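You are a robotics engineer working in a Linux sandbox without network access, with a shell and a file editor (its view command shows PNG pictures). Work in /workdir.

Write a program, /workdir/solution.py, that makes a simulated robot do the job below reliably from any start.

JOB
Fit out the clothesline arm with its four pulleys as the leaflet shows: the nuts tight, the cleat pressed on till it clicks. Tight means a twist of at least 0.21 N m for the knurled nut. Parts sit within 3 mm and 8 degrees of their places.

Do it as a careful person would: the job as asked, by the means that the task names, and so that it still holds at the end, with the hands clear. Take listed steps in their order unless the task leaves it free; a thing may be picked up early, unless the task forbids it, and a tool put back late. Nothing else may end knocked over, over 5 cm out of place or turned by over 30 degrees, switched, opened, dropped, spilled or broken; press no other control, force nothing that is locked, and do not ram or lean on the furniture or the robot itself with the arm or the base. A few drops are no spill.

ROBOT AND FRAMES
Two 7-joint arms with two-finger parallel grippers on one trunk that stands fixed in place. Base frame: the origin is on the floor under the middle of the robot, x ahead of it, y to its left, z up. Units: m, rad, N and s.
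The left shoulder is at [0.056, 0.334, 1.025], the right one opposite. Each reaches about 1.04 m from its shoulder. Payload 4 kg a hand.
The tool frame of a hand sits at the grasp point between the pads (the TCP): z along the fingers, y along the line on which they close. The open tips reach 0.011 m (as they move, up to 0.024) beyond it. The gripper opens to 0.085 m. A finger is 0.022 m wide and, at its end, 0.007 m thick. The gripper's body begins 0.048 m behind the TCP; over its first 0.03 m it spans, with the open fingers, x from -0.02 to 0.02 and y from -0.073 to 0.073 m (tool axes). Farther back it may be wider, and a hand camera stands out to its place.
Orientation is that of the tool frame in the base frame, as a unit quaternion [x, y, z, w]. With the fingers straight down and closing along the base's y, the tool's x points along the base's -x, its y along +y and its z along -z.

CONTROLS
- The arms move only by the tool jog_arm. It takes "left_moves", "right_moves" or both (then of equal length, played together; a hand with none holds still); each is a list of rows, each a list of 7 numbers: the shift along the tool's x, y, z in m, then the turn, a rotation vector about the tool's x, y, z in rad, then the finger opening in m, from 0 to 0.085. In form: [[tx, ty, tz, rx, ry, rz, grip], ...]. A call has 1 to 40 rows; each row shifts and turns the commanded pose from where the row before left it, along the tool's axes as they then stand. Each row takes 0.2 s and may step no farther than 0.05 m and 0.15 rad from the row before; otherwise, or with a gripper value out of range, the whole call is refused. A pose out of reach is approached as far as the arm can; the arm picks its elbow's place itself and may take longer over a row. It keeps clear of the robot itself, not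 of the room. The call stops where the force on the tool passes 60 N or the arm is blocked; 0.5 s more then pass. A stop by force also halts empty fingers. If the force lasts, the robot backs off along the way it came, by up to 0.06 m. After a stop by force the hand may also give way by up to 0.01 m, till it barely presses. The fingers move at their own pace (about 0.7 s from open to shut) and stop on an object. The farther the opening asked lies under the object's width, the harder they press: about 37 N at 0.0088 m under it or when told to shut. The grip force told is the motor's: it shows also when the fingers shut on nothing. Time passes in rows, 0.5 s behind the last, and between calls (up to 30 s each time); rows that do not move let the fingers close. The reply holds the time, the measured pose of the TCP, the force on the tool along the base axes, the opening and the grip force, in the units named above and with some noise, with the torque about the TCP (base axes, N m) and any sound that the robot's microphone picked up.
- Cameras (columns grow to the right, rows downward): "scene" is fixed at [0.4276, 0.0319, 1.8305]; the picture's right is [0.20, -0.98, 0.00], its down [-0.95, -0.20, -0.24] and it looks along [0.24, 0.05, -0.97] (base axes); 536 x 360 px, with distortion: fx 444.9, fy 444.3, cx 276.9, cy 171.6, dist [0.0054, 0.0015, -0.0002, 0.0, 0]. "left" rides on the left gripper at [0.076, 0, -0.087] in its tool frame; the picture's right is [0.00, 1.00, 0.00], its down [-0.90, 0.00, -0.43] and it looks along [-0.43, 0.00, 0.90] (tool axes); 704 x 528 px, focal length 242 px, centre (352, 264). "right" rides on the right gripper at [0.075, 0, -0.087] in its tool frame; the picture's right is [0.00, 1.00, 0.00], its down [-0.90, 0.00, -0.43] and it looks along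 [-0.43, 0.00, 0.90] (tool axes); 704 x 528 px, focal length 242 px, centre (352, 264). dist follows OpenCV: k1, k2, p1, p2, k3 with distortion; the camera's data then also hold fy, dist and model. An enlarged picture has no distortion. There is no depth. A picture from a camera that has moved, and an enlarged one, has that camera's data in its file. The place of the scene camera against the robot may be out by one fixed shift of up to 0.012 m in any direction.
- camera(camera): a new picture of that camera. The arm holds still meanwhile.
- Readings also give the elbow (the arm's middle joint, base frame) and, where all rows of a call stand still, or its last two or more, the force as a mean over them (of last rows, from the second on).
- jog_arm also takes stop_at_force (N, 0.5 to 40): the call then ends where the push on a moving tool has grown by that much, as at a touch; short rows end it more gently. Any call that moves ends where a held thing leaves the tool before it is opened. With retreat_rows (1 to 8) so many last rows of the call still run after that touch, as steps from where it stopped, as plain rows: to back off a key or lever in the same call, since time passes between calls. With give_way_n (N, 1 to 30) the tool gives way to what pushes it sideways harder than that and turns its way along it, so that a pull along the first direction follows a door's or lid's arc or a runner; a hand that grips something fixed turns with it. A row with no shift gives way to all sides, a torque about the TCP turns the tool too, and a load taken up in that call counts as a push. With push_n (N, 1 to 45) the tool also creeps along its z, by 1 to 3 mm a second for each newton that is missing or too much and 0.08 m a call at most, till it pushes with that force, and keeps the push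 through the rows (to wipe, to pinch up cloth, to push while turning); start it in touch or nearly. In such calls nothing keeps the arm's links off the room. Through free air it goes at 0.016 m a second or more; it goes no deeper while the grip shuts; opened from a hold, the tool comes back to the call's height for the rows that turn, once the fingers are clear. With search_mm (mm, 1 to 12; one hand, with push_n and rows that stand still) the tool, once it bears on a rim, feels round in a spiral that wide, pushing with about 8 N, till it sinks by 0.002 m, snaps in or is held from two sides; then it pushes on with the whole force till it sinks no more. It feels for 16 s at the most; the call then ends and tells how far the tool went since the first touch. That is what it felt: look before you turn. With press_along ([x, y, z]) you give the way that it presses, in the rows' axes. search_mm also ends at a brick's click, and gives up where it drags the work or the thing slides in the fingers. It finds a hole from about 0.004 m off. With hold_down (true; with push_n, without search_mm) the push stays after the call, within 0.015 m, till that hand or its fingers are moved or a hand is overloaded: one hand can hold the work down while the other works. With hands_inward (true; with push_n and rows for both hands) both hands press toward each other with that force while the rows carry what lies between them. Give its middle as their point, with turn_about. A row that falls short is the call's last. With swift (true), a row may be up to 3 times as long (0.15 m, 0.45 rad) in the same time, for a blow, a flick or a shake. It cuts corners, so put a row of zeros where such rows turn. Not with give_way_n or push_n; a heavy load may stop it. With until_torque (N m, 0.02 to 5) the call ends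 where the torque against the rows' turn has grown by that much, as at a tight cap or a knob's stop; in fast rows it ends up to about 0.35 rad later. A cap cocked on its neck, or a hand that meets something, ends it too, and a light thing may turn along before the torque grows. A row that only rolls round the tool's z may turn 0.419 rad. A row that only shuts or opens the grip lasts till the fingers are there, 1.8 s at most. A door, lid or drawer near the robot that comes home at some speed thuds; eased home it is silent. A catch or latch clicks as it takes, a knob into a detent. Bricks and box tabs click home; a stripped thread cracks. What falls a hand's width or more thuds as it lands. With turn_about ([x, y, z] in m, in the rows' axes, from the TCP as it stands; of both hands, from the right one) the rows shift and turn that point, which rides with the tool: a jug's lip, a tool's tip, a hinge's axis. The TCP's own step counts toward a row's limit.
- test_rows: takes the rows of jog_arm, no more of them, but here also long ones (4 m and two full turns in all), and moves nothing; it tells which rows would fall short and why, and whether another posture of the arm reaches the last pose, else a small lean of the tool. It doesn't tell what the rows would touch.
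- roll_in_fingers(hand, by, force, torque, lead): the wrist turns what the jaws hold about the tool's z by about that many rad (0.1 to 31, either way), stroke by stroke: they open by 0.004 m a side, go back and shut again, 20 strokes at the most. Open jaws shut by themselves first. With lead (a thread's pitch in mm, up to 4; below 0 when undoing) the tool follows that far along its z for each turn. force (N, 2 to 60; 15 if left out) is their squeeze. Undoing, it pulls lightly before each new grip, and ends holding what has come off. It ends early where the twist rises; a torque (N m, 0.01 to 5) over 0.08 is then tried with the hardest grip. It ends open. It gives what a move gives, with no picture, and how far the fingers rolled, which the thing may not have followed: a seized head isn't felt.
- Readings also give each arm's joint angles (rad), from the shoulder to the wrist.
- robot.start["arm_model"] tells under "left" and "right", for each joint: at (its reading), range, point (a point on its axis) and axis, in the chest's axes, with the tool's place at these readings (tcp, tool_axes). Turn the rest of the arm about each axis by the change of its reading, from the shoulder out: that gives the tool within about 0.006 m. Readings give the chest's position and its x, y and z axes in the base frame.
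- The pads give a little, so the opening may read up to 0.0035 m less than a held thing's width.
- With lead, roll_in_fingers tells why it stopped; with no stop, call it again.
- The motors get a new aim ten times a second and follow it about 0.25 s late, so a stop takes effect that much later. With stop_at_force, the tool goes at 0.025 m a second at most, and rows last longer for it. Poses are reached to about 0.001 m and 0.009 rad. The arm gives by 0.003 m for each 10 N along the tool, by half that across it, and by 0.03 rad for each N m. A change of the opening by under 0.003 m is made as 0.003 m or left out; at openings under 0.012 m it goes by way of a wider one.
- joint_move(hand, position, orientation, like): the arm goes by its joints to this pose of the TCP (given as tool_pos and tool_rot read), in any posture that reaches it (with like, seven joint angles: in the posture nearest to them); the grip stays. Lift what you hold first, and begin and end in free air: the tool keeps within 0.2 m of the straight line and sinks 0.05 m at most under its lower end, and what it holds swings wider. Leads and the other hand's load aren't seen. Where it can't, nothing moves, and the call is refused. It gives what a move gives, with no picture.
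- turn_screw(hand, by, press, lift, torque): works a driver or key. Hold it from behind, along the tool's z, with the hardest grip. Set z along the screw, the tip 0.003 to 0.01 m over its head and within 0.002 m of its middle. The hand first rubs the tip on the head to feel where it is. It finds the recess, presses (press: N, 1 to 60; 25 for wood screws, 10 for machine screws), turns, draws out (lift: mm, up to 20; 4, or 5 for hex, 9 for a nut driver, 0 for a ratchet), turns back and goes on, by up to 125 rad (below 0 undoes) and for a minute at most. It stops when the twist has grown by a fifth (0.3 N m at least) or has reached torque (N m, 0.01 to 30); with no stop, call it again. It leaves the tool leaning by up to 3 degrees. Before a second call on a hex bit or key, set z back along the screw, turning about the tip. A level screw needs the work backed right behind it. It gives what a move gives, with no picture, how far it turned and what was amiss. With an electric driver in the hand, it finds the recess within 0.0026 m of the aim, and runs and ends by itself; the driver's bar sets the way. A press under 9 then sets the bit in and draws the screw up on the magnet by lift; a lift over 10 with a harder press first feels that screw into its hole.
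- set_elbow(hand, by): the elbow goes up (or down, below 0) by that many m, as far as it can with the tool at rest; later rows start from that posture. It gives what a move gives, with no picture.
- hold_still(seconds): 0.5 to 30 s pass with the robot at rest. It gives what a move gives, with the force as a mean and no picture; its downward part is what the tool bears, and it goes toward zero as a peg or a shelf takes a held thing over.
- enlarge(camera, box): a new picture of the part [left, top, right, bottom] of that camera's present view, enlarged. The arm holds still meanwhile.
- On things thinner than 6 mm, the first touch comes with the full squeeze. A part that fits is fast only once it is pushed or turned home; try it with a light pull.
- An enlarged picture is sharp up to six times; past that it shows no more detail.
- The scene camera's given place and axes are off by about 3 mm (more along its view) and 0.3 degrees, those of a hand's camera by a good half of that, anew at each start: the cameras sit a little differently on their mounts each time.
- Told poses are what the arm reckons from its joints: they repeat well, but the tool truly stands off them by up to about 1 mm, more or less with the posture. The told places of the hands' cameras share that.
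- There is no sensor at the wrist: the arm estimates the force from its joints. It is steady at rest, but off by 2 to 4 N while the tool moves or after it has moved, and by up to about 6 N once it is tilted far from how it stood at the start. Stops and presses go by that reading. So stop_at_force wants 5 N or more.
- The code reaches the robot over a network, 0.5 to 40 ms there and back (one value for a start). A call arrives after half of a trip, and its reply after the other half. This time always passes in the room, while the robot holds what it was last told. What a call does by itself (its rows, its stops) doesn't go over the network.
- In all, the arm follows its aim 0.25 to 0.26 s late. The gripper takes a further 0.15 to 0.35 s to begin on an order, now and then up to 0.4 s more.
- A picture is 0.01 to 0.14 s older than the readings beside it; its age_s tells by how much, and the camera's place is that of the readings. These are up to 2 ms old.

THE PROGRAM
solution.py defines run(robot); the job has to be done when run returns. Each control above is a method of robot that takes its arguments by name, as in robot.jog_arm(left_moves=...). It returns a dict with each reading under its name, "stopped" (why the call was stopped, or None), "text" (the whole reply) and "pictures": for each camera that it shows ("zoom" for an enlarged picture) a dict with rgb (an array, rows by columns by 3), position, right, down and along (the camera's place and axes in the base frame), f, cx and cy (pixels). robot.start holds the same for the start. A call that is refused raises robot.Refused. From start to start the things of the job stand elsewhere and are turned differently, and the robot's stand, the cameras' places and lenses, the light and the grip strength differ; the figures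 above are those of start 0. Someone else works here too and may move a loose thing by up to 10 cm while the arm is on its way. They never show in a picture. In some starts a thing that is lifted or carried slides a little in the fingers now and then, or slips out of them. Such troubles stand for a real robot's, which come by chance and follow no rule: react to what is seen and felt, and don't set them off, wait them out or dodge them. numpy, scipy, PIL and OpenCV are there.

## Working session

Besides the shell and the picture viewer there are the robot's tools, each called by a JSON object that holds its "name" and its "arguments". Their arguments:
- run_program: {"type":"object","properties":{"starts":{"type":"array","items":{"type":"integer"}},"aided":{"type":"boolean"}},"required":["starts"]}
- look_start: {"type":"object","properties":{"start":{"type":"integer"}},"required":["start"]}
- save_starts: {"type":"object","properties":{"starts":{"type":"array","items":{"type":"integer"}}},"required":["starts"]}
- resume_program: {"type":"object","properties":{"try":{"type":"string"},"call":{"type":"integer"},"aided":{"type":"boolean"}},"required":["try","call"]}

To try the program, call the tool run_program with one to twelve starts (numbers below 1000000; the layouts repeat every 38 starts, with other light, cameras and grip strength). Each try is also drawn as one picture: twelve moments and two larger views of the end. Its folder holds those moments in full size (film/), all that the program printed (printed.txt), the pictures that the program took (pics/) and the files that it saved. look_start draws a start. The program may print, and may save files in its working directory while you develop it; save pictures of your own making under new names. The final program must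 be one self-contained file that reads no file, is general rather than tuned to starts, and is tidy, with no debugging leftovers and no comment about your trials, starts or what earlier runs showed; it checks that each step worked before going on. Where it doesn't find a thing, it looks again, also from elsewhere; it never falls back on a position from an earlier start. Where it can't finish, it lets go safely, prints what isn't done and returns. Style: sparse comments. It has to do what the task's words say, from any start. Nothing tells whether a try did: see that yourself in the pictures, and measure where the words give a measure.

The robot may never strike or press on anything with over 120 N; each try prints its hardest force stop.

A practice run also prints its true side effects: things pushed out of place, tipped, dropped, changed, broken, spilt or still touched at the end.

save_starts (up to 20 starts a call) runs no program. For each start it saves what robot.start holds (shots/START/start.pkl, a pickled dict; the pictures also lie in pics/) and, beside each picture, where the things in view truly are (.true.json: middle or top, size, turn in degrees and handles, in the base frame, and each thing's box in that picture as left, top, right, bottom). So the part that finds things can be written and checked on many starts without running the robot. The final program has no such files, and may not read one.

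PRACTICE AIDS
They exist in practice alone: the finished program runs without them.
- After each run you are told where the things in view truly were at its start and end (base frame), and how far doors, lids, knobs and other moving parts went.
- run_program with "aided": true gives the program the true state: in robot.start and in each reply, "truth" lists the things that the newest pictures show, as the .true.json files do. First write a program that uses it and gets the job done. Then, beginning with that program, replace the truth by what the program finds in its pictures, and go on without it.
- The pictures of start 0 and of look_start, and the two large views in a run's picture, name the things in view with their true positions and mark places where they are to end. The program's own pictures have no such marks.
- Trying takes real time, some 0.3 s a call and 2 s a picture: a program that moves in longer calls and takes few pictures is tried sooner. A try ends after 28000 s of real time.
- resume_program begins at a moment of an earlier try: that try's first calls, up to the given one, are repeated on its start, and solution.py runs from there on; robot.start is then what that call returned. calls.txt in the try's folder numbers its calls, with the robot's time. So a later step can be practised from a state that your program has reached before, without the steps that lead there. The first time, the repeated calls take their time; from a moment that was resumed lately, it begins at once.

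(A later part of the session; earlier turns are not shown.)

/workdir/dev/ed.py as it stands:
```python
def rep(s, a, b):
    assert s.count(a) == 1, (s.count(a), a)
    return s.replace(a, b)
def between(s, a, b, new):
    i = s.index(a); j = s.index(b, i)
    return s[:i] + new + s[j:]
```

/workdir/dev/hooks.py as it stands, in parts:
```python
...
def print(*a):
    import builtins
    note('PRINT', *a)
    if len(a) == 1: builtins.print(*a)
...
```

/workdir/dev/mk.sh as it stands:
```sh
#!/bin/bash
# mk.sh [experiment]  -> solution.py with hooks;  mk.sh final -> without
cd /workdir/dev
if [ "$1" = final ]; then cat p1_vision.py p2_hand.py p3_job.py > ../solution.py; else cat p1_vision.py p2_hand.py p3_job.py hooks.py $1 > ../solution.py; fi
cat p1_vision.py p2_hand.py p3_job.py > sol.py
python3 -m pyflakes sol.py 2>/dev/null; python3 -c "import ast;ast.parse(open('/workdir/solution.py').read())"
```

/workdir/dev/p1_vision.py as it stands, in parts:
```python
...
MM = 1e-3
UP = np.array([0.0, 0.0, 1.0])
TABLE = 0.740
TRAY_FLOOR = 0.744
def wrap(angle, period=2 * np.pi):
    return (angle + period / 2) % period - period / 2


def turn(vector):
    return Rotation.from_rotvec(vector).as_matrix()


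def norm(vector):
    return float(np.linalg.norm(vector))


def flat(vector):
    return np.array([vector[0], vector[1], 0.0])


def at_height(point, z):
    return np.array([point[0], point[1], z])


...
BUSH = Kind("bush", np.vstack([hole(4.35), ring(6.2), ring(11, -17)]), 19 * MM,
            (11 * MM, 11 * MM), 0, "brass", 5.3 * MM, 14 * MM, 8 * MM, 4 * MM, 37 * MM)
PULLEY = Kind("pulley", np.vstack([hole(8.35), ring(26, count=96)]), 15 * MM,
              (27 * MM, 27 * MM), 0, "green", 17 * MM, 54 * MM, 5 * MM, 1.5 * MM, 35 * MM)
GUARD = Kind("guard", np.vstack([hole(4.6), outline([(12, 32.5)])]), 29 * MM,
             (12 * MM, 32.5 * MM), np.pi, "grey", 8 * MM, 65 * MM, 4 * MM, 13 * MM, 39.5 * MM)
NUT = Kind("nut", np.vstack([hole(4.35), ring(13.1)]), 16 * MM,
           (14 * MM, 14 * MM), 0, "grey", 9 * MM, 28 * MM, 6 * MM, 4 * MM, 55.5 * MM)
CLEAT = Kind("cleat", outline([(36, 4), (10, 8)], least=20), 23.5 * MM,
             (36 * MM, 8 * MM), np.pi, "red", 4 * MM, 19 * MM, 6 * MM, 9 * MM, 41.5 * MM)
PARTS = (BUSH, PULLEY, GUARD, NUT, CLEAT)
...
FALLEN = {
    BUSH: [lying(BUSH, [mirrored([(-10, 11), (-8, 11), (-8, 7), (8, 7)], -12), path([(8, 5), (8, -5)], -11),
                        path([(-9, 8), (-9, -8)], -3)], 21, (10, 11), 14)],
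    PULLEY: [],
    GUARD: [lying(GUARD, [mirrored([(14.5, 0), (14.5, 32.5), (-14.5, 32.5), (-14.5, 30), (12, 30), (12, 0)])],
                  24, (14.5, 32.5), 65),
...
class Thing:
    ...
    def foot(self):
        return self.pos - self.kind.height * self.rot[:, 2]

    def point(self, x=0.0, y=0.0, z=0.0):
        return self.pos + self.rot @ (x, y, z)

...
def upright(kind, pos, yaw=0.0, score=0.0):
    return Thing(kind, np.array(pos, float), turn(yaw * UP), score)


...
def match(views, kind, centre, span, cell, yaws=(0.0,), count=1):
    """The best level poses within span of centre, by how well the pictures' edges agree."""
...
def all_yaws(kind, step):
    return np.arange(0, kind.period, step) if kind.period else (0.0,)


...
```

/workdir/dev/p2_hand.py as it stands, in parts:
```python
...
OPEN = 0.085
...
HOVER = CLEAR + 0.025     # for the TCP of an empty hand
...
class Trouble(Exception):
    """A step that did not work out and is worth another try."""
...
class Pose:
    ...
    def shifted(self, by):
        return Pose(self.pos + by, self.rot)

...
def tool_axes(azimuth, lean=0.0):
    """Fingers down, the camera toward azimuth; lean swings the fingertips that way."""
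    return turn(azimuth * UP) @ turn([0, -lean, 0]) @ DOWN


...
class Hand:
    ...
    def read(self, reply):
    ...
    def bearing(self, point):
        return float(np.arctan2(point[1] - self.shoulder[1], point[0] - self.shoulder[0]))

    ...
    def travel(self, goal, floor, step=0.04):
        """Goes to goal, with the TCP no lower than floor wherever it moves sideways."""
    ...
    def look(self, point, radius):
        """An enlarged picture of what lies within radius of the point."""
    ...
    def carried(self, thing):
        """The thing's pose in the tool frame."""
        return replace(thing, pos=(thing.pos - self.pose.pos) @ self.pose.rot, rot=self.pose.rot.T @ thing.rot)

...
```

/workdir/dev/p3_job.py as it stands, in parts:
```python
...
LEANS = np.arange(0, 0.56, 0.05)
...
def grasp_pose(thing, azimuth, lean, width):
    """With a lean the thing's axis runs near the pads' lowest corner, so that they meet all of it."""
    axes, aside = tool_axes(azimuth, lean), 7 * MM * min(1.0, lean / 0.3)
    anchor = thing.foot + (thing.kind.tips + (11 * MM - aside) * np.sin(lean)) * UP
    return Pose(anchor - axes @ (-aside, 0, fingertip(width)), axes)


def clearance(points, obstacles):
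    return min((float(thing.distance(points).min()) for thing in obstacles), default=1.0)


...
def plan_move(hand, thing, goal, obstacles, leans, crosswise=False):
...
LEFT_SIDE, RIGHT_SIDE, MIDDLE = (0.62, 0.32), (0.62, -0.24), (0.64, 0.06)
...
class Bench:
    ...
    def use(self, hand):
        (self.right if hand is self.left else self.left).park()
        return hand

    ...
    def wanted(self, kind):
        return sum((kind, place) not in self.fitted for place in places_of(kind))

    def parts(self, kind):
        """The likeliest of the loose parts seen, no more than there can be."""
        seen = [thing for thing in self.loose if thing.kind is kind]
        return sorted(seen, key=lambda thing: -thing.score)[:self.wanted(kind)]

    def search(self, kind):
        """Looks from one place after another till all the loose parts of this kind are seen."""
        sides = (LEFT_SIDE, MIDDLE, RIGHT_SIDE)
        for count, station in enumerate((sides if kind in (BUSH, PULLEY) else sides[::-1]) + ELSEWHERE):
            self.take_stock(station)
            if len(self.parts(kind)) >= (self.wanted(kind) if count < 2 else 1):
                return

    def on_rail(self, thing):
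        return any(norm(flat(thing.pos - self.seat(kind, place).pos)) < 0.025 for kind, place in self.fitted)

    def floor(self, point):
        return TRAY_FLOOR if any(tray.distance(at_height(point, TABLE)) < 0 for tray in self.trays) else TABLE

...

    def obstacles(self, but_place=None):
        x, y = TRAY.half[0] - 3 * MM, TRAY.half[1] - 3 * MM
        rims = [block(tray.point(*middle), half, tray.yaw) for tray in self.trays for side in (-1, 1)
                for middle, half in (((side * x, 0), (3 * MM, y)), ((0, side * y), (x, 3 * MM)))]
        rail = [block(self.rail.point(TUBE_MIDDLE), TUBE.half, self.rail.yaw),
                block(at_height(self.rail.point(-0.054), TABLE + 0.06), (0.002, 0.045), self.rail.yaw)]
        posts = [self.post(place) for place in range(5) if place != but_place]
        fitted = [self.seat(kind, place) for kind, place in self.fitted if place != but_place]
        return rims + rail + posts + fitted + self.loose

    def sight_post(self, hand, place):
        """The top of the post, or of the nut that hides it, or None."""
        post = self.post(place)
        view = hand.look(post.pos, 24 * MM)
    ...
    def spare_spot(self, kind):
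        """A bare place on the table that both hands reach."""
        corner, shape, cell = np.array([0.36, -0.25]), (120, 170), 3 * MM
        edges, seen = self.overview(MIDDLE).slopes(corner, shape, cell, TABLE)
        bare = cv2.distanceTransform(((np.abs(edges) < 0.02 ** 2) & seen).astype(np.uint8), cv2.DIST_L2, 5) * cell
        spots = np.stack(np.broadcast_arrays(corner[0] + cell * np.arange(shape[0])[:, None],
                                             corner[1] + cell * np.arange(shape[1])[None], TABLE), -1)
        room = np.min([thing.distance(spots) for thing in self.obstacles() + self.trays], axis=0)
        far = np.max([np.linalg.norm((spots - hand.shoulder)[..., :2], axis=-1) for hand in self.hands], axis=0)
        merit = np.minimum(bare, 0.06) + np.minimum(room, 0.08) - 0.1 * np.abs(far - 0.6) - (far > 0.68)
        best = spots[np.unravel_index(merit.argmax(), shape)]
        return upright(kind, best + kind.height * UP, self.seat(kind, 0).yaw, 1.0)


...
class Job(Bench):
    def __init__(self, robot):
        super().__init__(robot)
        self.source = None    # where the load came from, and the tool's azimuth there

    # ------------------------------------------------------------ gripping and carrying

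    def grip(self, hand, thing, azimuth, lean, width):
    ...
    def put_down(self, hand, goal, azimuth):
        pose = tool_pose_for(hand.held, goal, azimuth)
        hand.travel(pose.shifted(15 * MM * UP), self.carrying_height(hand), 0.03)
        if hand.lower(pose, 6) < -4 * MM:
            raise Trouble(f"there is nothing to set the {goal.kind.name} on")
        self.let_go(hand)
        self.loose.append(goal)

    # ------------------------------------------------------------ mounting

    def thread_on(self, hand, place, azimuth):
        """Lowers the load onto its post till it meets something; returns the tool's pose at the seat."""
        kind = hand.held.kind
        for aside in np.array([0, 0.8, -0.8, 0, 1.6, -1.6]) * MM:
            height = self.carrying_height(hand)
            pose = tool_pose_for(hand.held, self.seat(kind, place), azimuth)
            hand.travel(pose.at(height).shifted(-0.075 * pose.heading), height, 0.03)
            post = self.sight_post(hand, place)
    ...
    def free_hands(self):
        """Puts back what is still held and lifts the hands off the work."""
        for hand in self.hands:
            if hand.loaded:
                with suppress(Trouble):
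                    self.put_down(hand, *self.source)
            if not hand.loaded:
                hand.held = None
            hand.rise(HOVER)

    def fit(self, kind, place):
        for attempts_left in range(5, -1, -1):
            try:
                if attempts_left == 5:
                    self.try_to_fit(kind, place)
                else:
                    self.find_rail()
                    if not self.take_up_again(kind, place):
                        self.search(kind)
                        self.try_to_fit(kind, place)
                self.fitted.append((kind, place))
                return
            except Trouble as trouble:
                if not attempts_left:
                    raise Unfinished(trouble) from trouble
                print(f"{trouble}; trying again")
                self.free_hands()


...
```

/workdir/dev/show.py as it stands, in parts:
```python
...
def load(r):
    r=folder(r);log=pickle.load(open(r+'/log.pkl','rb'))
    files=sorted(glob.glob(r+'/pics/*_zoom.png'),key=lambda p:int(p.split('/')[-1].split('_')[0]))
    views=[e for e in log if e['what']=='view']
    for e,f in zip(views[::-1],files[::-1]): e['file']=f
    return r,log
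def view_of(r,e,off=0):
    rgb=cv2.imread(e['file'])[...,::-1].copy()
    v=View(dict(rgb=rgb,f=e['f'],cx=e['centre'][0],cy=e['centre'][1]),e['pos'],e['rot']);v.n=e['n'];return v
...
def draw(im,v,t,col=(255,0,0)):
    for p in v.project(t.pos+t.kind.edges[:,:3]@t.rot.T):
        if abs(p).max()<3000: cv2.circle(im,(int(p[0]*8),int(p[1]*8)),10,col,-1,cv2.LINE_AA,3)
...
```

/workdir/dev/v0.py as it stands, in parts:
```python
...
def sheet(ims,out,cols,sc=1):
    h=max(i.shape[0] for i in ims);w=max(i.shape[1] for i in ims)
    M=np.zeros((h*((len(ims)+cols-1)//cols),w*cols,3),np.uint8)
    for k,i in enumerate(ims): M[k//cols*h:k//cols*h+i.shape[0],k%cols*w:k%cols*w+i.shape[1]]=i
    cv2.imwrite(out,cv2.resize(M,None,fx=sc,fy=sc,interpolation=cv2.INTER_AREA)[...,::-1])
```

View /tmp/a.png

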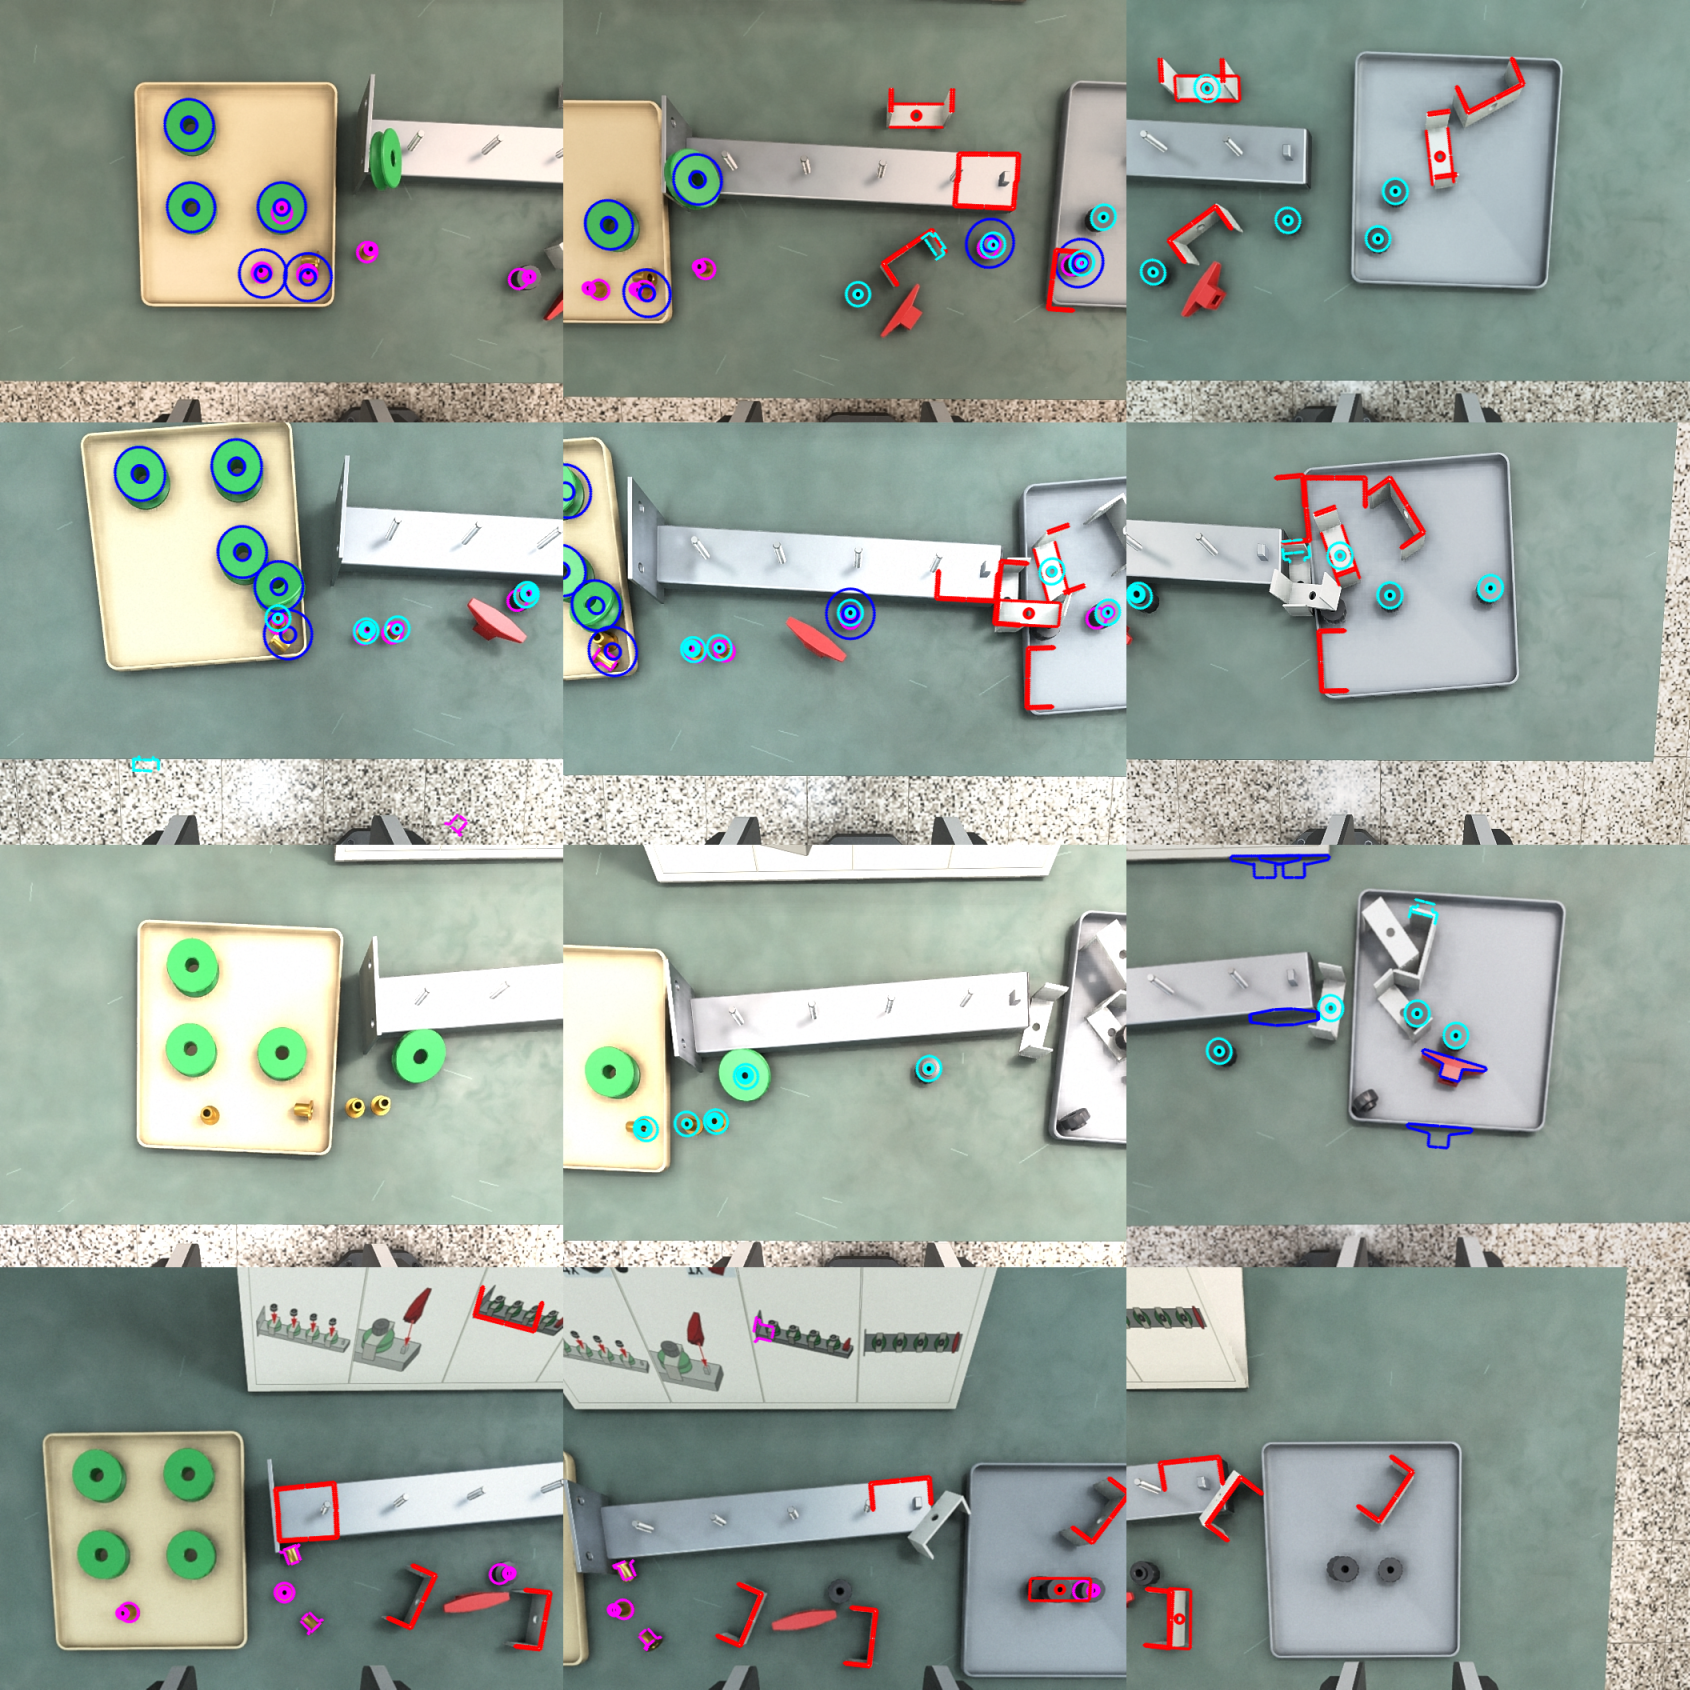

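```bash
cd /workdir/runs; for d in 0{0,1,2}*; do [ -f $d/notes.txt ] && n=$(grep -c "TROUBLE" $d/notes.txt) && [ $n -gt 0 ] && echo "$d: $(grep TROUBLE $d/notes.txt | cut -c9-60 | sort | uniq -c | tr '\n' ';' | tr -s ' ')"; done; grep -il "thud\|dropped\|left the\|leaves" */notes.txt | head -30
```

```text
009_start7:  1 take the cleat was not gripped;
012_start0:  1 find_rail the clothesline arm was not found; 2 mount the pulley did not stay on its post;
012_start15:  1 push_home the left hand did not get there: out of re;
012_start3:  1 mount the pulley did not stay on its post; 1 take the bush was not gripped;
012_start7:  1 take the bush was not gripped;
018_start10:  1 mount the bush did not stay on its post;
018_start15:  1 take the bush was not gripped;
018_start3:  1 mount the pulley did not stay on its post;
020_start0:  1 take the bush was not gripped;
020_start1:  1 take the nut was not gripped; 1 take_up_again the nut was not gripped;
020_start11:  1 take the bush is not where it was; 1 take the cleat is not where it was; 4 take the pulley is not where it was;
020_start15:  1 take the pulley was not gripped; 1 take the right hand did not get there: out of reach;
020_start3:  1 take the bush was not gripped;
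020_start4:  1 take the bush was not gripped;
020_start6:  1 take the cleat is not where it was; 1 take the nut was not gripped;
020_start8:  1 mount the left hand did not get there: stopped in ro; 1 take the bush was not gripped;
022_start0:  1 take the fingers met something beside the bush; 2 take the nut is not where it was;
022_start4:  1 take the fingers met something beside the bush;
023_start13:  1 take the nut was not gripped;
023_start47:  1 take the bush was not gripped;
023_start49:  1 mount the cleat does not go onto its post; 1 take the pulley was not gripped;
023_start53:  1 take the right hand did not get there: out of reach;
012_start3/notes.txt
013_start3/notes.txt
018_start14/notes.txt
020_start2/notes.txt
020_start6/notes.txt
020_start8/notes.txt
022_start12/notes.txt
022_start2/notes.txt
023_start41/notes.txt
```

```bash
cd /workdir/runs; grep -i -H "thud\|dropped\|left the\|leaves" */notes.txt | cut -c1-60,150-420 | head -20; grep -n -B22 -A8 "mount the left hand did not get there" 020_start8/notes.txt | cut -c1-260
```

```text
012_start3/notes.txt:  #206 jog_ l n2 t289.6 r496 p[642.5 11 (left hand): the held thing left the tool; the commanded pose is now the  
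013_start3/notes.txt:  #31 jog_ l n5 t243.3 r325 p[643.  110(left hand): the held thing left the tool; the commanded pose is now the  
018_start14/notes.txt:  #134 jog_ l n7 t184.0 r354 p[617.4 20} stopped in row 2 (left hand): the held thing left the tool; the commanded pose is now the  
020_start2/notes.txt:  #204 jog_ l n1 t284.9 r413 p[667.8 -51 (left hand): the held thing left the tool; the commanded pose is now the  
020_start6/notes.txt:  #150 jog_ l n2 t217.1 r313 p[594.8 191 (left hand): the held thing left the tool; the commanded pose is now the  
020_start8/notes.txt:  #51 jog_ l n10 t85.5 r139 p[466.8 427ft hand): the held thing left the tool; the commanded pose is now the  
020_start8/notes.txt:TROUBLE mount the left hand did not get now the measured one
020_start8/notes.txt:PRINT the left hand did not get there:  measured one; trying again
022_start12/notes.txt:  #176 jog_ l n17 t284.1 r340 p[529.7 d']
022_start2/notes.txt:  #80 jog_ l n20 t126.4 r158 p[552.1 38ft hand): the held thing left the tool; the commanded pose is now the  
023_start41/notes.txt:  #216 jog_ r n1 t306.8 r512 p[676.  - 1 (right hand): the held thing left the tool; the commanded pose is now the 
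50-    @44 fit stud [594.56 112.82 787.  ] yaw -85.0 tilt 0.0 s0.93 d[-0.05 -0.04  0.  ] from s0.72
51-  rail tube [579.86 271.88 758.  ] yaw -84.7 tilt 0.0 s0.00
52-FIT [44] bush 0
53-TAKE [44] left bush [464. 443. 763.] yaw 0.0 tilt 0.0 s0.75 lean 0.00 cross False take 0.26 put -0.12 cost 1.8
54-  #45 jog_ l n9 t79.9 r133 p[396.  424.7 832.2] w29.9 F[-0.4 -0.5 -0.1] T[ 0.05 -0.07 -0.06] q6 0.58 q7 -0.17   
55-    @46 fit bush [463.54 442.07 762.87] yaw 0.0 tilt 0.0 s0.99 d[ 0.04  0.07 -0.13] from s0.81
56-  #47 jog_ l n3 t81.2 r134 p[463.2 441.7 793.4] w29.9 F[1.3 1.1 0. ] T[-0.14  0.32  0.03] q6 0.59 q7 -0.18   
57-  #48 jog_ l n5 t82.7 r135 p[463.3 441.  771.6] w29.9 F[ 0.6 -0.5  0.3] T[0.16 0.18 0.04] q6 0.53 q7 -0.19 {'stop_at_force': 8}  
58-  #49 jog_ l n1 t83.8 r136 p[463.4 441.4 771.7] w13.6 F[ 0.6 -0.4  0.4] T[0.16 0.15 0.01] q6 0.53 q7 -0.20   
59-NOTE_HOLD [49]
60-    @50 fit bush [457.35 439.53 763.  ] yaw 15.0 tilt 0.0 s0.17 d[-0.55 -0.41  0.  ] from s0.00
61-    @50 fit bush [459.44 440.16 763.  ] yaw 15.0 tilt 0.0 s0.26 d[ 0.09 -0.17  0.  ] from s0.00
62-    @50 fit bush [461.22 440.71 763.  ] yaw 15.0 tilt 0.0 s0.30 d[ 0.42 -0.01  0.  ] from s0.00
63-    @50 fit bush [462.07 441.08 763.  ] yaw 15.0 tilt 0.0 s0.37 d[-0.18 -0.03  0.  ] from s0.00
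64-    @50 fit bush [464.02 441.38 763.  ] yaw 15.0 tilt 0.0 s0.99 d[ 0.32 -0.12  0.  ] from s0.00
65-    @50 fit bush [464.03 441.39 763.  ] yaw 15.0 tilt 0.0 s0.87 d[-1.11 -0.5   0.  ] from s0.00
66-    @50 fit bush [466.18 442.04 763.  ] yaw 15.0 tilt 0.0 s0.32 d[-0.41 -0.24  0.  ] from s0.00
67-    @50 fit bush [468.14 442.6  763.  ] yaw 15.0 tilt 0.0 s0.30 d[ 0.1  -0.07  0.  ] from s0.00
68-    @50 fit bush [469.68 442.84 763.  ] yaw 15.0 tilt 0.0 s0.37 d[ 0.19 -0.22  0.  ] from s0.00
69-  held bush [0.33 0.   8.7 ] [0. 0. 0.] s0.99 w13.6 par [ 0.28  0.2  -0.  ]
70-MOUNT [50] left bush [463.54 442.07 763.  ] yaw 0.0 tilt 0.0 s0.75 lean 0.00 cross False take 0.26 put -0.12 cost 1.8 0
71-  #51 jog_ l n10 t85.5 r139 p[466.8 427.  835.5] w0.0 F[0.4 0.7 0.7] T[-0.15  0.14  0.1 ] q6 0.71 q7 -0.17  stopped in row 5 (left hand): the held thing left the tool; the commanded pose is now the  
72:TROUBLE mount the left hand did not get there: stopped in row 5 (left hand): the held thing left the tool; the commanded pose is now the measured one
73-PRINT the left hand did not get there: stopped in row 5 (left hand): the held thing left the tool; the commanded pose is now the measured one; trying again
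74-FREE_HANDS [51] 
75-FIND_RAIL [51] 
76-  #52 jog_ l n13 t89.3 r142 p[ 470.7   61.6 1049.5] w0.0 F[-0.3  0.1  0.6] T[-0.09 -0.02 -0.01] q6 1.06 q7 -0.95   
77-  #54 jog_ l n8 t93.6 r147 p[520.8 280.2 842.7] w0.0 F[-0.3  0.3 -0.5] T[-0.12 -0.06  0.  ] q6 0.43 q7 -0.38   
78-    @55 fit stud [579.83 272.1  787.  ] yaw -85.0 tilt 0.0 s0.92 d[-0.09  0.1   0.  ] from s0.74
79-  #56 jog_ l n4 t95.8 r150 p[538.8 137.3 842.7] w0.0 F[ 0.3  0.7 -0.3] T[-0.13  0.17 -0.05] q6 0.53 q7 -0.40   
80-    @57 fit stud [594.53 113.09 787.  ] yaw -85.0 tilt 0.0 s0.94 d[-0.09 -0.02  0.  ] from s0.75
```

```bash
cd /workdir/runs; for d in 018_start14 020_start2 020_start6 023_start41; do echo == $d; grep -v "    @" $d/notes.txt | grep -B5 -A6 "the held thing left" | cut -c1-200; done
```

```text
== 018_start14
PRINT above 3.669729599848015 gap -0.4456264653802666 clicks 0
PUSH_HOME [130]  pulley 0 0.003669729599848015
  #131 jog_ l n1 t178.1 r333 p[556.7 267.8 841.7] w16.4 F[ 0.2 -1.3  0.9] T[ 0.11 -0.01 -0.02] q6 0.45 q7 0.21   
  #132 jog_ l n4 t179.6 r335 p[617.1 260.3 807.9] w16.4 F[-0.1 -0.2  1.9] T[-0.01 -0.01 -0.14] q6 0.93 q7 0.14   
  #133 jog_ l n16 t182.9 r348 p[617.6 260.1 800.9] w7.6 F[-0.9 -0.4  6.6] T[-0.25  0.03  0.  ] q6 0.92 q7 0.14 {'stop_at_force': 36} stopped in row 14 (left hand): the force on the tool changed by as 
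  #134 jog_ l n7 t184.0 r354 p[617.4 261.1 798.9] w15.9 F[0.3 0.  3.7] T[ 0.04 -0.07  0.  ] q6 0.91 q7 0.14 {'stop_at_force': 40} stopped in row 2 (left hand): the held thing left the tool; the comman
  #135 jog_ l n1 t184.7 r357 p[617.3 261.1 798.9] w15.9 F[-0.8  0.1  7.3] T[ 0.06 -0.01  0.01] q6 0.91 q7 0.15 {'stop_at_force': 40}  
  #136 jog_ l n1 t185.4 r361 p[617.4 261.1 798.9] w15.9 F[-2.7  0.5 12.2] T[0.05 0.03 0.01] q6 0.91 q7 0.15 {'stop_at_force': 40}  
  #137 jog_ l n1 t186.1 r365 p[617.4 261.1 798.9] w15.9 F[-4.5  0.8 17.2] T[0.05 0.09 0.  ] q6 0.91 q7 0.15 {'stop_at_force': 40}  
  #138 jog_ l n1 t186.8 r369 p[617.4 261.1 798.9] w15.9 F[-6.3  1.1 22.2] T[0.05 0.16 0.  ] q6 0.91 q7 0.15 {'stop_at_force': 40}  
  #139 jog_ l n1 t187.5 r373 p[617.5 261.1 798.8] w15.9 F[-8.   1.4 27. ] T[ 0.02  0.23 -0.03] q6 0.91 q7 0.15 {'stop_at_force': 40}  
  #140 jog_ l n1 t188.2 r377 p[617.5 261.1 798.8] w16.4 F[-9.8  1.6 31.8] T[ 0.04  0.31 -0.05] q6 0.91 q7 0.15 {'stop_at_force': 40}  
== 020_start2
PRINT above 13.3 gap 12.8
PUSH_HOME [200]  pulley 3 0.0132968391868179
  #201 jog_ l n1 t277.9 r393 p[672.9 -51.5 833.2] w19.6 F[ 0.4 -0.3  1.1] T[ 0.    0.1  -0.15] q6 1.17 q7 -0.03   
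  #202 jog_ l n2 t278.8 r394 p[670.7 -50.7 818.4] w19.6 F[-0.6 -1.3 -0.2] T[ 0.21 -0.23 -0.07] q6 1.25 q7 -0.03   
  #203 jog_ l n20 t284.0 r411 p[667.9 -49.7 800.1] w17.6 F[-0.9 -0.5 33.3] T[0.05 0.19 0.08] q6 1.12 q7 -0.03 {'stop_at_force': 36}  
  #204 jog_ l n1 t284.9 r413 p[667.8 -50.3 800.6] w19.6 F[-2.2 -1.6  1.3] T[ 0.19 -0.42  0.02] q6 1.19 q7 -0.03  stopped in row 1 (left hand): the held thing left the tool; the commanded pose is now t
  #205 jog_ l n2 t285.8 r414 p[667.6 -50.3 833.7] w19.6 F[ 1.2 -0.3  1.8] T[-0.02  0.21 -0.08] q6 1.25 q7 -0.03   
SIGHT_PART [205]  pulley 3
  -> pulley [672.07 -51.83 777.67] yaw -84.4 tilt 4.5 s0.96 [ 0.   -0.09 -1.47]
PRINT above 2.7 gap 0.3
FIT [206] guard 0
TAKE [206] right guard [ 729. -212.  773.] yaw 88.0 tilt 0.0 s0.82 lean 0.55 cross False take 1.54 put 1.67 cost 4.5
== 020_start6
  #145 jog_ l n7 t213.6 r304 p[596.3 196.5 798.9] w16.0 F[ 3.2 -0.6 36.1] T[0.22 0.28 0.01] q6 0.88 q7 -0.28 {'stop_at_force': 40}  
  #146 jog_ l n1 t214.3 r306 p[596.2 196.6 798.9] w16.0 F[ 3.1 -0.6 41.4] T[0.24 0.3  0.02] q6 0.88 q7 -0.28 {'stop_at_force': 40}  
  #147 jog_ l n1 t215.0 r308 p[596.  196.6 798.9] w16.0 F[ 3.7 -0.7 46.1] T[0.24 0.31 0.  ] q6 0.87 q7 -0.28 {'stop_at_force': 40}  
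  #148 jog_ l n1 t215.7 r310 p[595.8 196.5 798.9] w16.0 F[ 3.8 -0.6 50.3] T[0.21 0.25 0.03] q6 0.86 q7 -0.28 {'stop_at_force': 40}  
  #149 jog_ l n1 t216.4 r312 p[595.4 196.7 798.8] w15.5 F[ 1.5 -1.8  6.5] T[ 0.26  0.04 -0.12] q6 0.91 q7 -0.27   
  #150 jog_ l n2 t217.1 r313 p[594.8 196.6 809.3] w19.6 F[ 1.6 -0.4  0.8] T[ 0.03  0.25 -0.05] q6 0.94 q7 -0.26  stopped in row 1 (left hand): the held thing left the tool; the commanded pose is now t
SIGHT_PART [150]  pulley 0
  -> pulley [599.05 196.35 775.72] yaw -72.5 tilt 0.6 s0.94 [-0.01 -0.   -1.27]
PRINT above 0.7 gap -0.6
FIT [151] pulley 1
TAKE [151] left pulley [679. 364. 759.] yaw 0.0 tilt 0.0 s0.78 lean 0.00 cross False take 0.05 put -0.36 cost 1.2
  #152 jog_ l n7 t219.6 r316 p[608.9 360.3 832.6] w64.0 F[ 0.8 -0.1  0.3] T[-0.06  0.23 -0.16] q6 0.97 q7 -0.19   
== 023_start41
PUSH_HOME [211]  pulley 3 0.012799318652090053
  #212 jog_ l n18 t295.1 r488 p[382.7 501.4 978. ] w60.3 F[ 1.6  0.3 -1.4] T[0.15 0.35 0.14] q6 1.08 q7 0.54   
  #213 jog_ r n1 t297.6 r491 p[ 380.6 -499.8  978.9] w19.7 F[-0.2 -0.3 -0.7] T[-0.05 -0.02  0.05] q6 1.09 q7 0.35   
  #214 jog_ r n16 t301.5 r494 p[679.7 -45.  816.3] w19.7 F[-1.1 -0.3  0. ] T[ 0.11 -0.19  0.07] q6 1.35 q7 -0.16   
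  #215 jog_ r n20 t306.0 r509 p[677.3 -46.6 798.6] w17.1 F[-0.2  0.7 35.4] T[0.08 0.08 0.16] q6 1.23 q7 -0.20 {'stop_at_force': 36}  
  #216 jog_ r n1 t306.8 r512 p[676.  -46.4 798.9] w19.1 F[-1.1 -0.4  3.1] T[ 0.16 -0.17 -0.01] q6 1.29 q7 -0.18  stopped in row 1 (right hand): the held thing left the tool; the commanded pose is now 
  #217 jog_ r n2 t307.8 r514 p[676.1 -46.3 832.9] w19.1 F[-1.  -0.1 -0.5] T[ 0.   -0.15 -0.04] q6 1.37 q7 -0.16   
SIGHT_PART [217]  pulley 3
  -> pulley [681.   -46.37 775.98] yaw -76.3 tilt 0.8 s0.88 [ 0.01 -0.01 -1.33]
PRINT above 1.0 gap -0.5
FIT [218] guard 0
TAKE [218] right guard [ 776. -208.  773.] yaw 84.0 tilt 0.0 s0.85 lean 0.55 cross False take 1.47 put 1.81 cost 5.1
```

```bash
cd /workdir/runs; for d in 022*; do echo == $d; cat $d/printed.txt | cut -c1-130 | head -16; done; grep -h -A3 "^SPARE_SPOT" 02[03]*/notes.txt | grep -- "->" | head; grep -h "^PUT_DOWN" 02[03]*/notes.txt | cut -c1-70 | awk '{print $3,$4,$5}' | sort | uniq | head -40
```

```text
== 022_start0
cleat 15/19 92 []
guard 12/21 101 [([671, -120, 754], 180)]
nut 15/20 110 [([654, 55, 748], 180)]
bush 8/13 120 [([613, 486, 753], 0), ([617, 432, 753], 0), ([615, 228, 750], 0), ([625, 324, 753], 0)]
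guard 6/14 130 [([653, -132, 770], 159)]
nut 2/12 139 [([640, -158, 752], 0), ([652, -220, 752], 0)]
bush 7/15 149 [([603, 321, 752], 101)]
guard 0/14 159 [([731, -227, 756], 90)]
nut the nut is not where it was
bush 12/16 171 [([616, 196, 750], 0)]
guard 1/13 181 [([700, -165, 758], 180)]
nut the nut is not where it was
bush the fingers met something beside the bush
pulley 8/15 198 [([771, 467, 751], 0), ([778, 367, 751], 0), ([656, 323, 762], 25), ([693, 361, 751], 0)]
== 022_start12
cleat 10/15 54 []
guard 3/15 63 [([649, -284, 758], 180), ([664, -318, 758], 0)]
nut 8/19 72 [([567, -53, 748], 180)]
bush 7/12 82 [([530, 188, 750], 0)]
guard 1/21 92 [([676, -270, 758], 180), ([656, -417, 756], 90)]
nut 16/20 101 [([533, 37, 748], 0)]
bush 0/14 111 [([525, 349, 753], 0)]
guard 0/15 121 []
nut 2/13 130 [([583, -248, 752], 0)]
bush 4/11 140 [([541, 203, 754], 63)]
guard 10/14 150 [([661, -364, 758], 0)]
nut 3/16 159 []
bush 1/17 169 [([521, 403, 753], 0)]
pulley 6/17 178 [([600, 278, 751], 0)]
== 022_start2
cleat 2/12 54 []
guard 0/18 63 [([725, -215, 758], 0)]
nut 5/11 72 [([565, -194, 758], 90)]
bush 14/20 82 [([552, 402, 753], 0)]
guard 6/17 92 [([724, -268, 758], 0)]
nut 4/13 101 [([642, -317, 752], 0)]
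bush 7/17 111 [([548, 346, 753], 0)]
guard 6/15 121 [([721, -322, 758], 0)]
nut 4/15 130 [([646, -209, 752], 0)]
bush 12/18 140 [([553, 454, 753], 0)]
guard 6/20 150 [([718, -376, 758], 0)]
nut 13/20 159 []
bush 4/13 169 [([546, 292, 753], 0)]
pulley 8/14 178 [([703, 316, 751], 0)]
== 022_start4
cleat 14/19 54 []
guard 9/14 63 [([747, -21, 754], 180)]
nut 4/13 72 [([630, -233, 755], 35)]
bush 7/15 82 [([567, 287, 752], 102)]
guard 11/17 92 [([589, -18, 752], 90)]
nut 7/15 101 [([585, -207, 752], 180)]
bush 2/16 111 [([553, 343, 753], 0)]
guard 2/15 121 [([732, -317, 756], 90)]
nut 11/15 130 [([548, 42, 748], 0), ([634, -226, 752], 0)]
bush 10/16 140 [([578, 221, 750], 0)]
guard 8/23 150 [([735, -324, 756], 90), ([676, -276, 758], 180)]
nut 12/16 159 []
bush the fingers met something beside the bush
pulley 7/14 174 [([661, 213, 784], 54)]
== 022_start5
cleat 10/20 54 []
guard 1/18 63 [([720, -234, 758], 180)]
nut 2/14 72 [([647, -212, 752], 0)]
bush 10/15 82 [([558, 175, 750], 0)]
guard 0/13 92 [([731, -163, 758], 180)]
nut 13/20 101 [([596, 47, 748], 0)]
bush 9/17 111 [([550, 264, 750], 0)]
guard 0/13 121 [([724, -194, 758], 0)]
nut 12/21 130 []
bush 3/18 140 [([526, 501, 753], 0)]
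guard 19/23 150 [([550, 171, 754], 0)]
nut 5/11 159 [([596, -82, 754], 90)]
bush 4/13 169 [([532, 296, 750], 0)]
pulley 4/12 178 [([663, 338, 757], 11)]
== 022_start8
cleat 13/18 53 []
guard 4/15 63 [([585, -46, 759], 46)]
nut 1/17 73 [([517, -163, 752], 0)]
bush 7/11 82 [([485, 322, 750], 0)]
guard 15/19 92 [([487, 175, 752], 90)]
nut 5/16 101 [([516, -173, 768], 0)]
bush 8/13 111 [([470, 278, 749], 101), ([492, 316, 750], 0)]
guard 3/21 121 [([600, -217, 756], 90)]
nut 7/16 131 [([516, -109, 752], 0)]
bush 5/16 140 [([464, 551, 753], 0)]
guard 11/18 150 [([600, -271, 758], 0)]
nut 5/18 159 []
bush 6/11 169 [([465, 389, 753], 0)]
pulley 1/12 178 [([535, 420, 751], 0)]
  -> guard [537.  41. 769.] yaw -90.0 tilt 0.0 s0.00 [ 0.    0.   -1.57]
  -> nut [537.  29. 756.] yaw -90.0 tilt 0.0 s0.00 [ 0.    0.   -1.57]
  -> nut [537.  41. 756.] yaw -90.0 tilt 0.0 s0.00 [ 0.    0.   -1.57]
  -> nut [537.  29. 756.] yaw -90.0 tilt 0.0 s0.00 [ 0.    0.   -1.57]
  -> nut [492.  77. 756.] yaw -97.0 tilt 0.0 s0.00 [-0.   -0.   -1.69]
  -> nut [489.  80. 756.] yaw -97.0 tilt 0.0 s0.00 [-0.   -0.   -1.69]
  -> nut [510.  92. 756.] yaw -97.0 tilt 0.0 s0.00 [-0.   -0.   -1.69]
  -> nut [489.  80. 756.] yaw -96.7 tilt 0.0 s0.00 [-0.   -0.   -1.69]
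  -> nut [489.  80. 756.] yaw -96.7 tilt 0.0 s0.00 [-0.   -0.   -1.69]
  -> nut [507. -61. 756.] yaw -89.2 tilt 0.0 s0.00 [ 0.    0.   -1.56]
cleat [ 477.06
guard [537. 41.
guard [549. 8.
nut [480. 92.
nut [483. 95.
nut [486. 95.
nut [489. 80.
nut [492. 77.
nut [504. 65.
nut [507. -61.
nut [507. 62.
nut [522. 44.
nut [528. 35.
nut [528. 38.
nut [531. -58.
nut [534. 29.
nut [537. -25.
nut [537. -94.
nut [537. 29.
nut [537. 41.
nut [540. -88.
nut [543. -16.
nut [549. 8.
nut [552. -4.
```

```bash
cd /workdir/dev; python3 - <<'E'
from ed import *
s=open('p3_job.py').read()
s=rep(s,'''    axes, aside = tool_axes(azimuth, lean), 7 * MM * min(1.0, lean / 0.3)
    anchor = thing.foot + (thing.kind.tips + (11 * MM - aside) * np.sin(lean)) * UP
''','''    axes, aside = tool_axes(azimuth, lean), 7 * MM * np.clip(lean / 0.3, -1, 1)
    anchor = thing.foot + (thing.kind.tips + (11 * MM - abs(aside)) * np.sin(abs(lean))) * UP
''')
s=rep(s,'''    def on_rail(self, thing):
''','''    def inspect(self, kind, centre, span):
        """The likeliest way in which a further part of this kind stands or lies near centre, from two views."""
        hand = self.use(min(self.hands, key=lambda hand: norm(centre - hand.shoulder)))
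        pose = Pose(at_height(centre, HOVER + span), tool_axes(hand.bearing(centre), 0.25))
        views = []
        for aside in (-0.035, 0.035):
            hand.travel(pose.shifted(aside * pose.rot[:, 1] - 0.07 * pose.heading), HOVER)
            views.append(hand.look(at_height(centre, TRAY_FLOOR), span + 0.03))
        found = [thing for shape in (kind, *FALLEN[kind]) for floor in TABLE + np.array([0, 4, 9, 14, 19]) * MM
                 for thing in match(views, shape, at_height(centre, floor + shape.height), span, 0.7 * MM,
                                    all_yaws(shape, 0.06), count=5)]
        known = self.fixtures() + [thing for other in PARTS for thing in self.parts(other)]
        found = [thing for thing in found if clearance(thing.foot, known) > 0]
        return max(found, key=lambda thing: thing.score * (1 if thing.kind is kind else 1.2),
                   default=upright(kind, centre))

    def comb(self, kind, first, tiles):
        """Inspects the table piece by piece, from this point outward."""
        grid = [first + 0.16 * np.array([i, j, 0]) for i in range(-3, 4) for j in range(-7, 8)]
        grid = [point for point in grid if point is grid[len(grid) // 2] or 0.38 < point[0] < 0.84 and abs(point[1]) < 0.6]
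        best = upright(kind, first)
        for centre in sorted(grid, key=lambda point: norm(point - first))[:tiles]:
            best = max(best, self.inspect(kind, centre, 0.085), key=lambda thing: thing.score)
            if best.score > 0.6:
                break
        return best

    def on_rail(self, thing):
''')
s=rep(s,'''    def obstacles(self, but_place=None):
''','''    def fixtures(self, but_place=None):
''')
s=rep(s,'''        return rims + rail + posts + fitted + self.loose
''','''        return rims + rail + posts + fitted

    def obstacles(self, but_place=None):
        return self.fixtures(but_place) + self.loose
''')
s=rep(s,'(far > 0.68)','(far > 0.63)')
s=rep(s,'''        self.source = None    # where the load came from, and the tool's azimuth there
''','''        self.source = None    # where the load came from, and the tool's azimuth there
        self.mishap = np.array([*MIDDLE, TABLE])
''')
s=rep(s,'''    # ------------------------------------------------------------ mounting
''','''    # ------------------------------------------------------------ parts that have fallen

    def pick_up(self, hand, thing, azimuth, lean, along=0.0):
        hand.grip = min(OPEN, thing.kind.width + 2 * thing.kind.margin)
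        self.grip(self.use(hand), replace(thing, pos=thing.point(along)), azimuth, lean, thing.kind.width)
        self.source, hand.held = (thing, azimuth), hand.carried(thing)

    def move_to_spot(self, thing, spot):
        """Lays the part on the spot, with its top pointing away from the shoulder if the wrist allows."""
        goal = upright(thing.kind, spot.foot + thing.kind.height * UP, thing.yaw)
        plans = [plan for hand in self.hands for plan in plan_move(hand, thing, goal, self.obstacles(), LEANS)]
        if not plans:
            raise Trouble(f"the fallen {thing.kind.name} cannot be gripped")
        plan = min(plans, key=lambda plan: plan.cost)
        put = plan.hand.bearing(spot.pos) + 1.9 * (abs(wrap(plan.take - thing.yaw, thing.kind.period or 1)) > 2)
        self.pick_up(plan.hand, thing, plan.take, plan.lean)
        self.put_down(plan.hand, replace(goal, rot=turn((put - plan.take) * UP) @ thing.rot), put)

    def tip_up(self, hand, thing, azimuth):
        """Turns the part by nearly a quarter about the jaws' axis; its weight does the rest."""
        kind, thing = thing.kind, upright(thing.kind, thing.pos, azimuth)
        self.pick_up(hand, thing, azimuth, -0.25, along=22 * MM - kind.half[0])
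        tipped = replace(kind, height=2 * kind.half[0])
        hand.held = hand.carried(Thing(tipped, thing.point(kind.half[0], 0, -kind.height / 2),
                                       thing.rot @ turn([0, 1.4, 0])))
        self.put_down(hand, upright(tipped, at_height(thing.pos, TABLE + tipped.height), azimuth), azimuth)

    def stand_up(self, kind, thing):
        """Makes a loose, upright part of one that may lie on its side or lean on something."""
        spot = None
        for _ in range(8):
            at_spot = spot is not None and norm(flat(thing.pos - spot.pos)) < 0.025
            level = thing.score > 0.5 and thing.foot[2] < self.floor(thing.pos) + 6 * MM
            if thing.score < 0.35:
                break
            if thing.kind is kind and (level or at_spot):
                return self.loose.append(thing)
            spot = spot or self.spare_spot(kind)
            askew = {hand: wrap(thing.yaw - hand.bearing(thing.pos), thing.kind.period or 1e-9) for hand in self.hands}
            hand = min(askew, key=lambda hand: abs(askew[hand]))
            if at_spot and abs(askew[hand]) < 0.4:
                self.tip_up(hand, thing, hand.bearing(thing.pos) + askew[hand])
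            else:
                self.move_to_spot(thing, spot)
            thing = self.inspect(kind, self.loose.pop().pos, 0.035)
        raise Trouble(f"the fallen {kind.name} was not set upright")

    def round_up(self, kind):
        """Looks closely at parts that have turned up somewhere new, and for one that is missing."""
        known = self.parts(kind)
        self.search(kind)
        for thing in self.parts(kind):
            if all(norm(flat(thing.pos - other.pos)) > 6 * MM for other in known):
                self.loose.remove(thing)
                self.stand_up(kind, self.inspect(kind, thing.pos, 0.035))
        if not self.parts(kind):
            self.stand_up(kind, self.comb(kind, self.mishap, 24))
        elif len(self.parts(kind)) < self.wanted(kind):
            thing = self.comb(kind, self.mishap, 1)
            if thing.score > 0.6:
                self.stand_up(kind, thing)

    # ------------------------------------------------------------ mounting
''')
s=rep(s,'''                        self.search(kind)
                        self.try_to_fit''','''                        self.round_up(kind)
                        self.try_to_fit''')
s=rep(s,'''        for hand in self.hands:
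            if hand.loaded:
                with''','''        for hand in self.hands:
            if hand.held is not None or hand.pose.pos[2] < HOVER - 5 * MM:
                self.mishap = at_height(hand.pose.pos, TABLE)
            if hand.loaded:
                with''')
open('p3_job.py','w').write(s)
E
./mk.sh; cat > t23.py <<'E'
from show import *
import time
D={'022_start8':[(GUARD,(487,175),92),(BUSH,(470,278),111),(GUARD,(585,-46),63)],'022_start5':[(NUT,(596,-82),159),(PULLEY,(663,338),178)],'022_start2':[(NUT,(565,-194),72),(CLEAT,(598,-286),54)],'022_start12':[(NUT,(567,-53),72),(BUSH,(541,203),140)],'022_start0':[(BUSH,(603,321),149),(NUT,(654,55),110)],'022_start4':[(BUSH,(567,287),82),(NUT,(630,-233),72),(NUT,(585,-207),101)]}
ims=[]
for run,items in D.items():
    r,log=load(run)
    for kind,c,n in items:
        v=view_of(r,[e for e in log if e['what']=='view' and e['n']==n][0])
        mid=v.pos+v.rot@np.r_[(v.size/2-v.centre)/v.f,1];d=mid-v.pos;mid=v.pos+d*(TABLE-v.pos[2])/d[2]
        t0=time.time()
        found=[t for k in (kind,*FALLEN[kind]) for fl in (0,4) for t in match([v],k,at_height(mid,TABLE+fl*MM+k.height),0.085,0.7*MM,all_yaws(k,0.06),count=5)]
        found.sort(key=lambda t:-t.score*(1 if t.kind is kind else 1.2));u=[]
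        for t in found:
            if all(norm(flat(t.pos-o.pos))>0.01 for o in u):u.append(t)
        print(run,kind.name,' '.join(f"{'*' if norm(t.pos[:2]*1e3-c)<12 else ''}{(kind,*FALLEN[kind]).index(t.kind)}:{t.score:.2f}" for t in u[:7]),round(time.time()-t0,1))
        im=v.rgb.copy()
        for t,col in zip(u,((255,0,0),(255,0,255),(0,255,255),(0,0,255))):draw(im,v,t,col)
        ims.append(im)
sheet(ims,'/tmp/a.png',4,0.7)
E
python3 t23.py
```

```text
022_start8 guard *1:0.85 1:0.42 1:0.41 1:0.40 1:0.39 1:0.39 2:0.26 1.8
022_start8 bush 0:0.89 *1:0.70 1:0.42 1:0.37 1:0.35 0:0.18 0:0.18 1.1
022_start8 guard *1:0.59 1:0.50 1:0.46 1:0.44 1:0.41 2:0.26 2:0.25 1.9
022_start5 nut 0:0.82 *1:0.64 1:0.49 1:0.47 1:0.45 1:0.43 0:0.35 0.9
022_start5 pulley 0:0.77 *0:0.72 0:0.18 0:0.17 0:0.16 0:0.15 0.0
022_start2 nut 0:0.77 *1:0.59 1:0.44 1:0.38 *1:0.37 1:0.36 *1:0.36 0.9
022_start2 cleat *1:0.75 1:0.54 1:0.53 1:0.53 1:0.52 0:0.33 0:0.32 1.7
022_start12 nut *2:0.68 1:0.45 1:0.44 1:0.44 1:0.37 1:0.35 2:0.26 1.0
022_start12 bush 0:0.84 *1:0.51 1:0.46 1:0.40 1:0.39 0:0.19 0:0.18 1.1
022_start0 bush 0:0.88 0:0.81 *1:0.54 1:0.49 1:0.37 0:0.23 0.9
022_start0 nut 1:0.47 1:0.46 1:0.37 1:0.37 1:0.36 *2:0.32 2:0.16 0.9
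022_start4 bush 0:0.75 *1:0.51 1:0.35 1:0.30 1:0.29 1:0.29 0:0.17 1.1
022_start4 nut 0:0.78 *0:0.69 1:0.43 1:0.41 1:0.38 1:0.36 2:0.22 0.9
022_start4 nut *2:0.66 0:0.79 0:0.62 1:0.48 1:0.41 1:0.38 1:0.38 0.8
```

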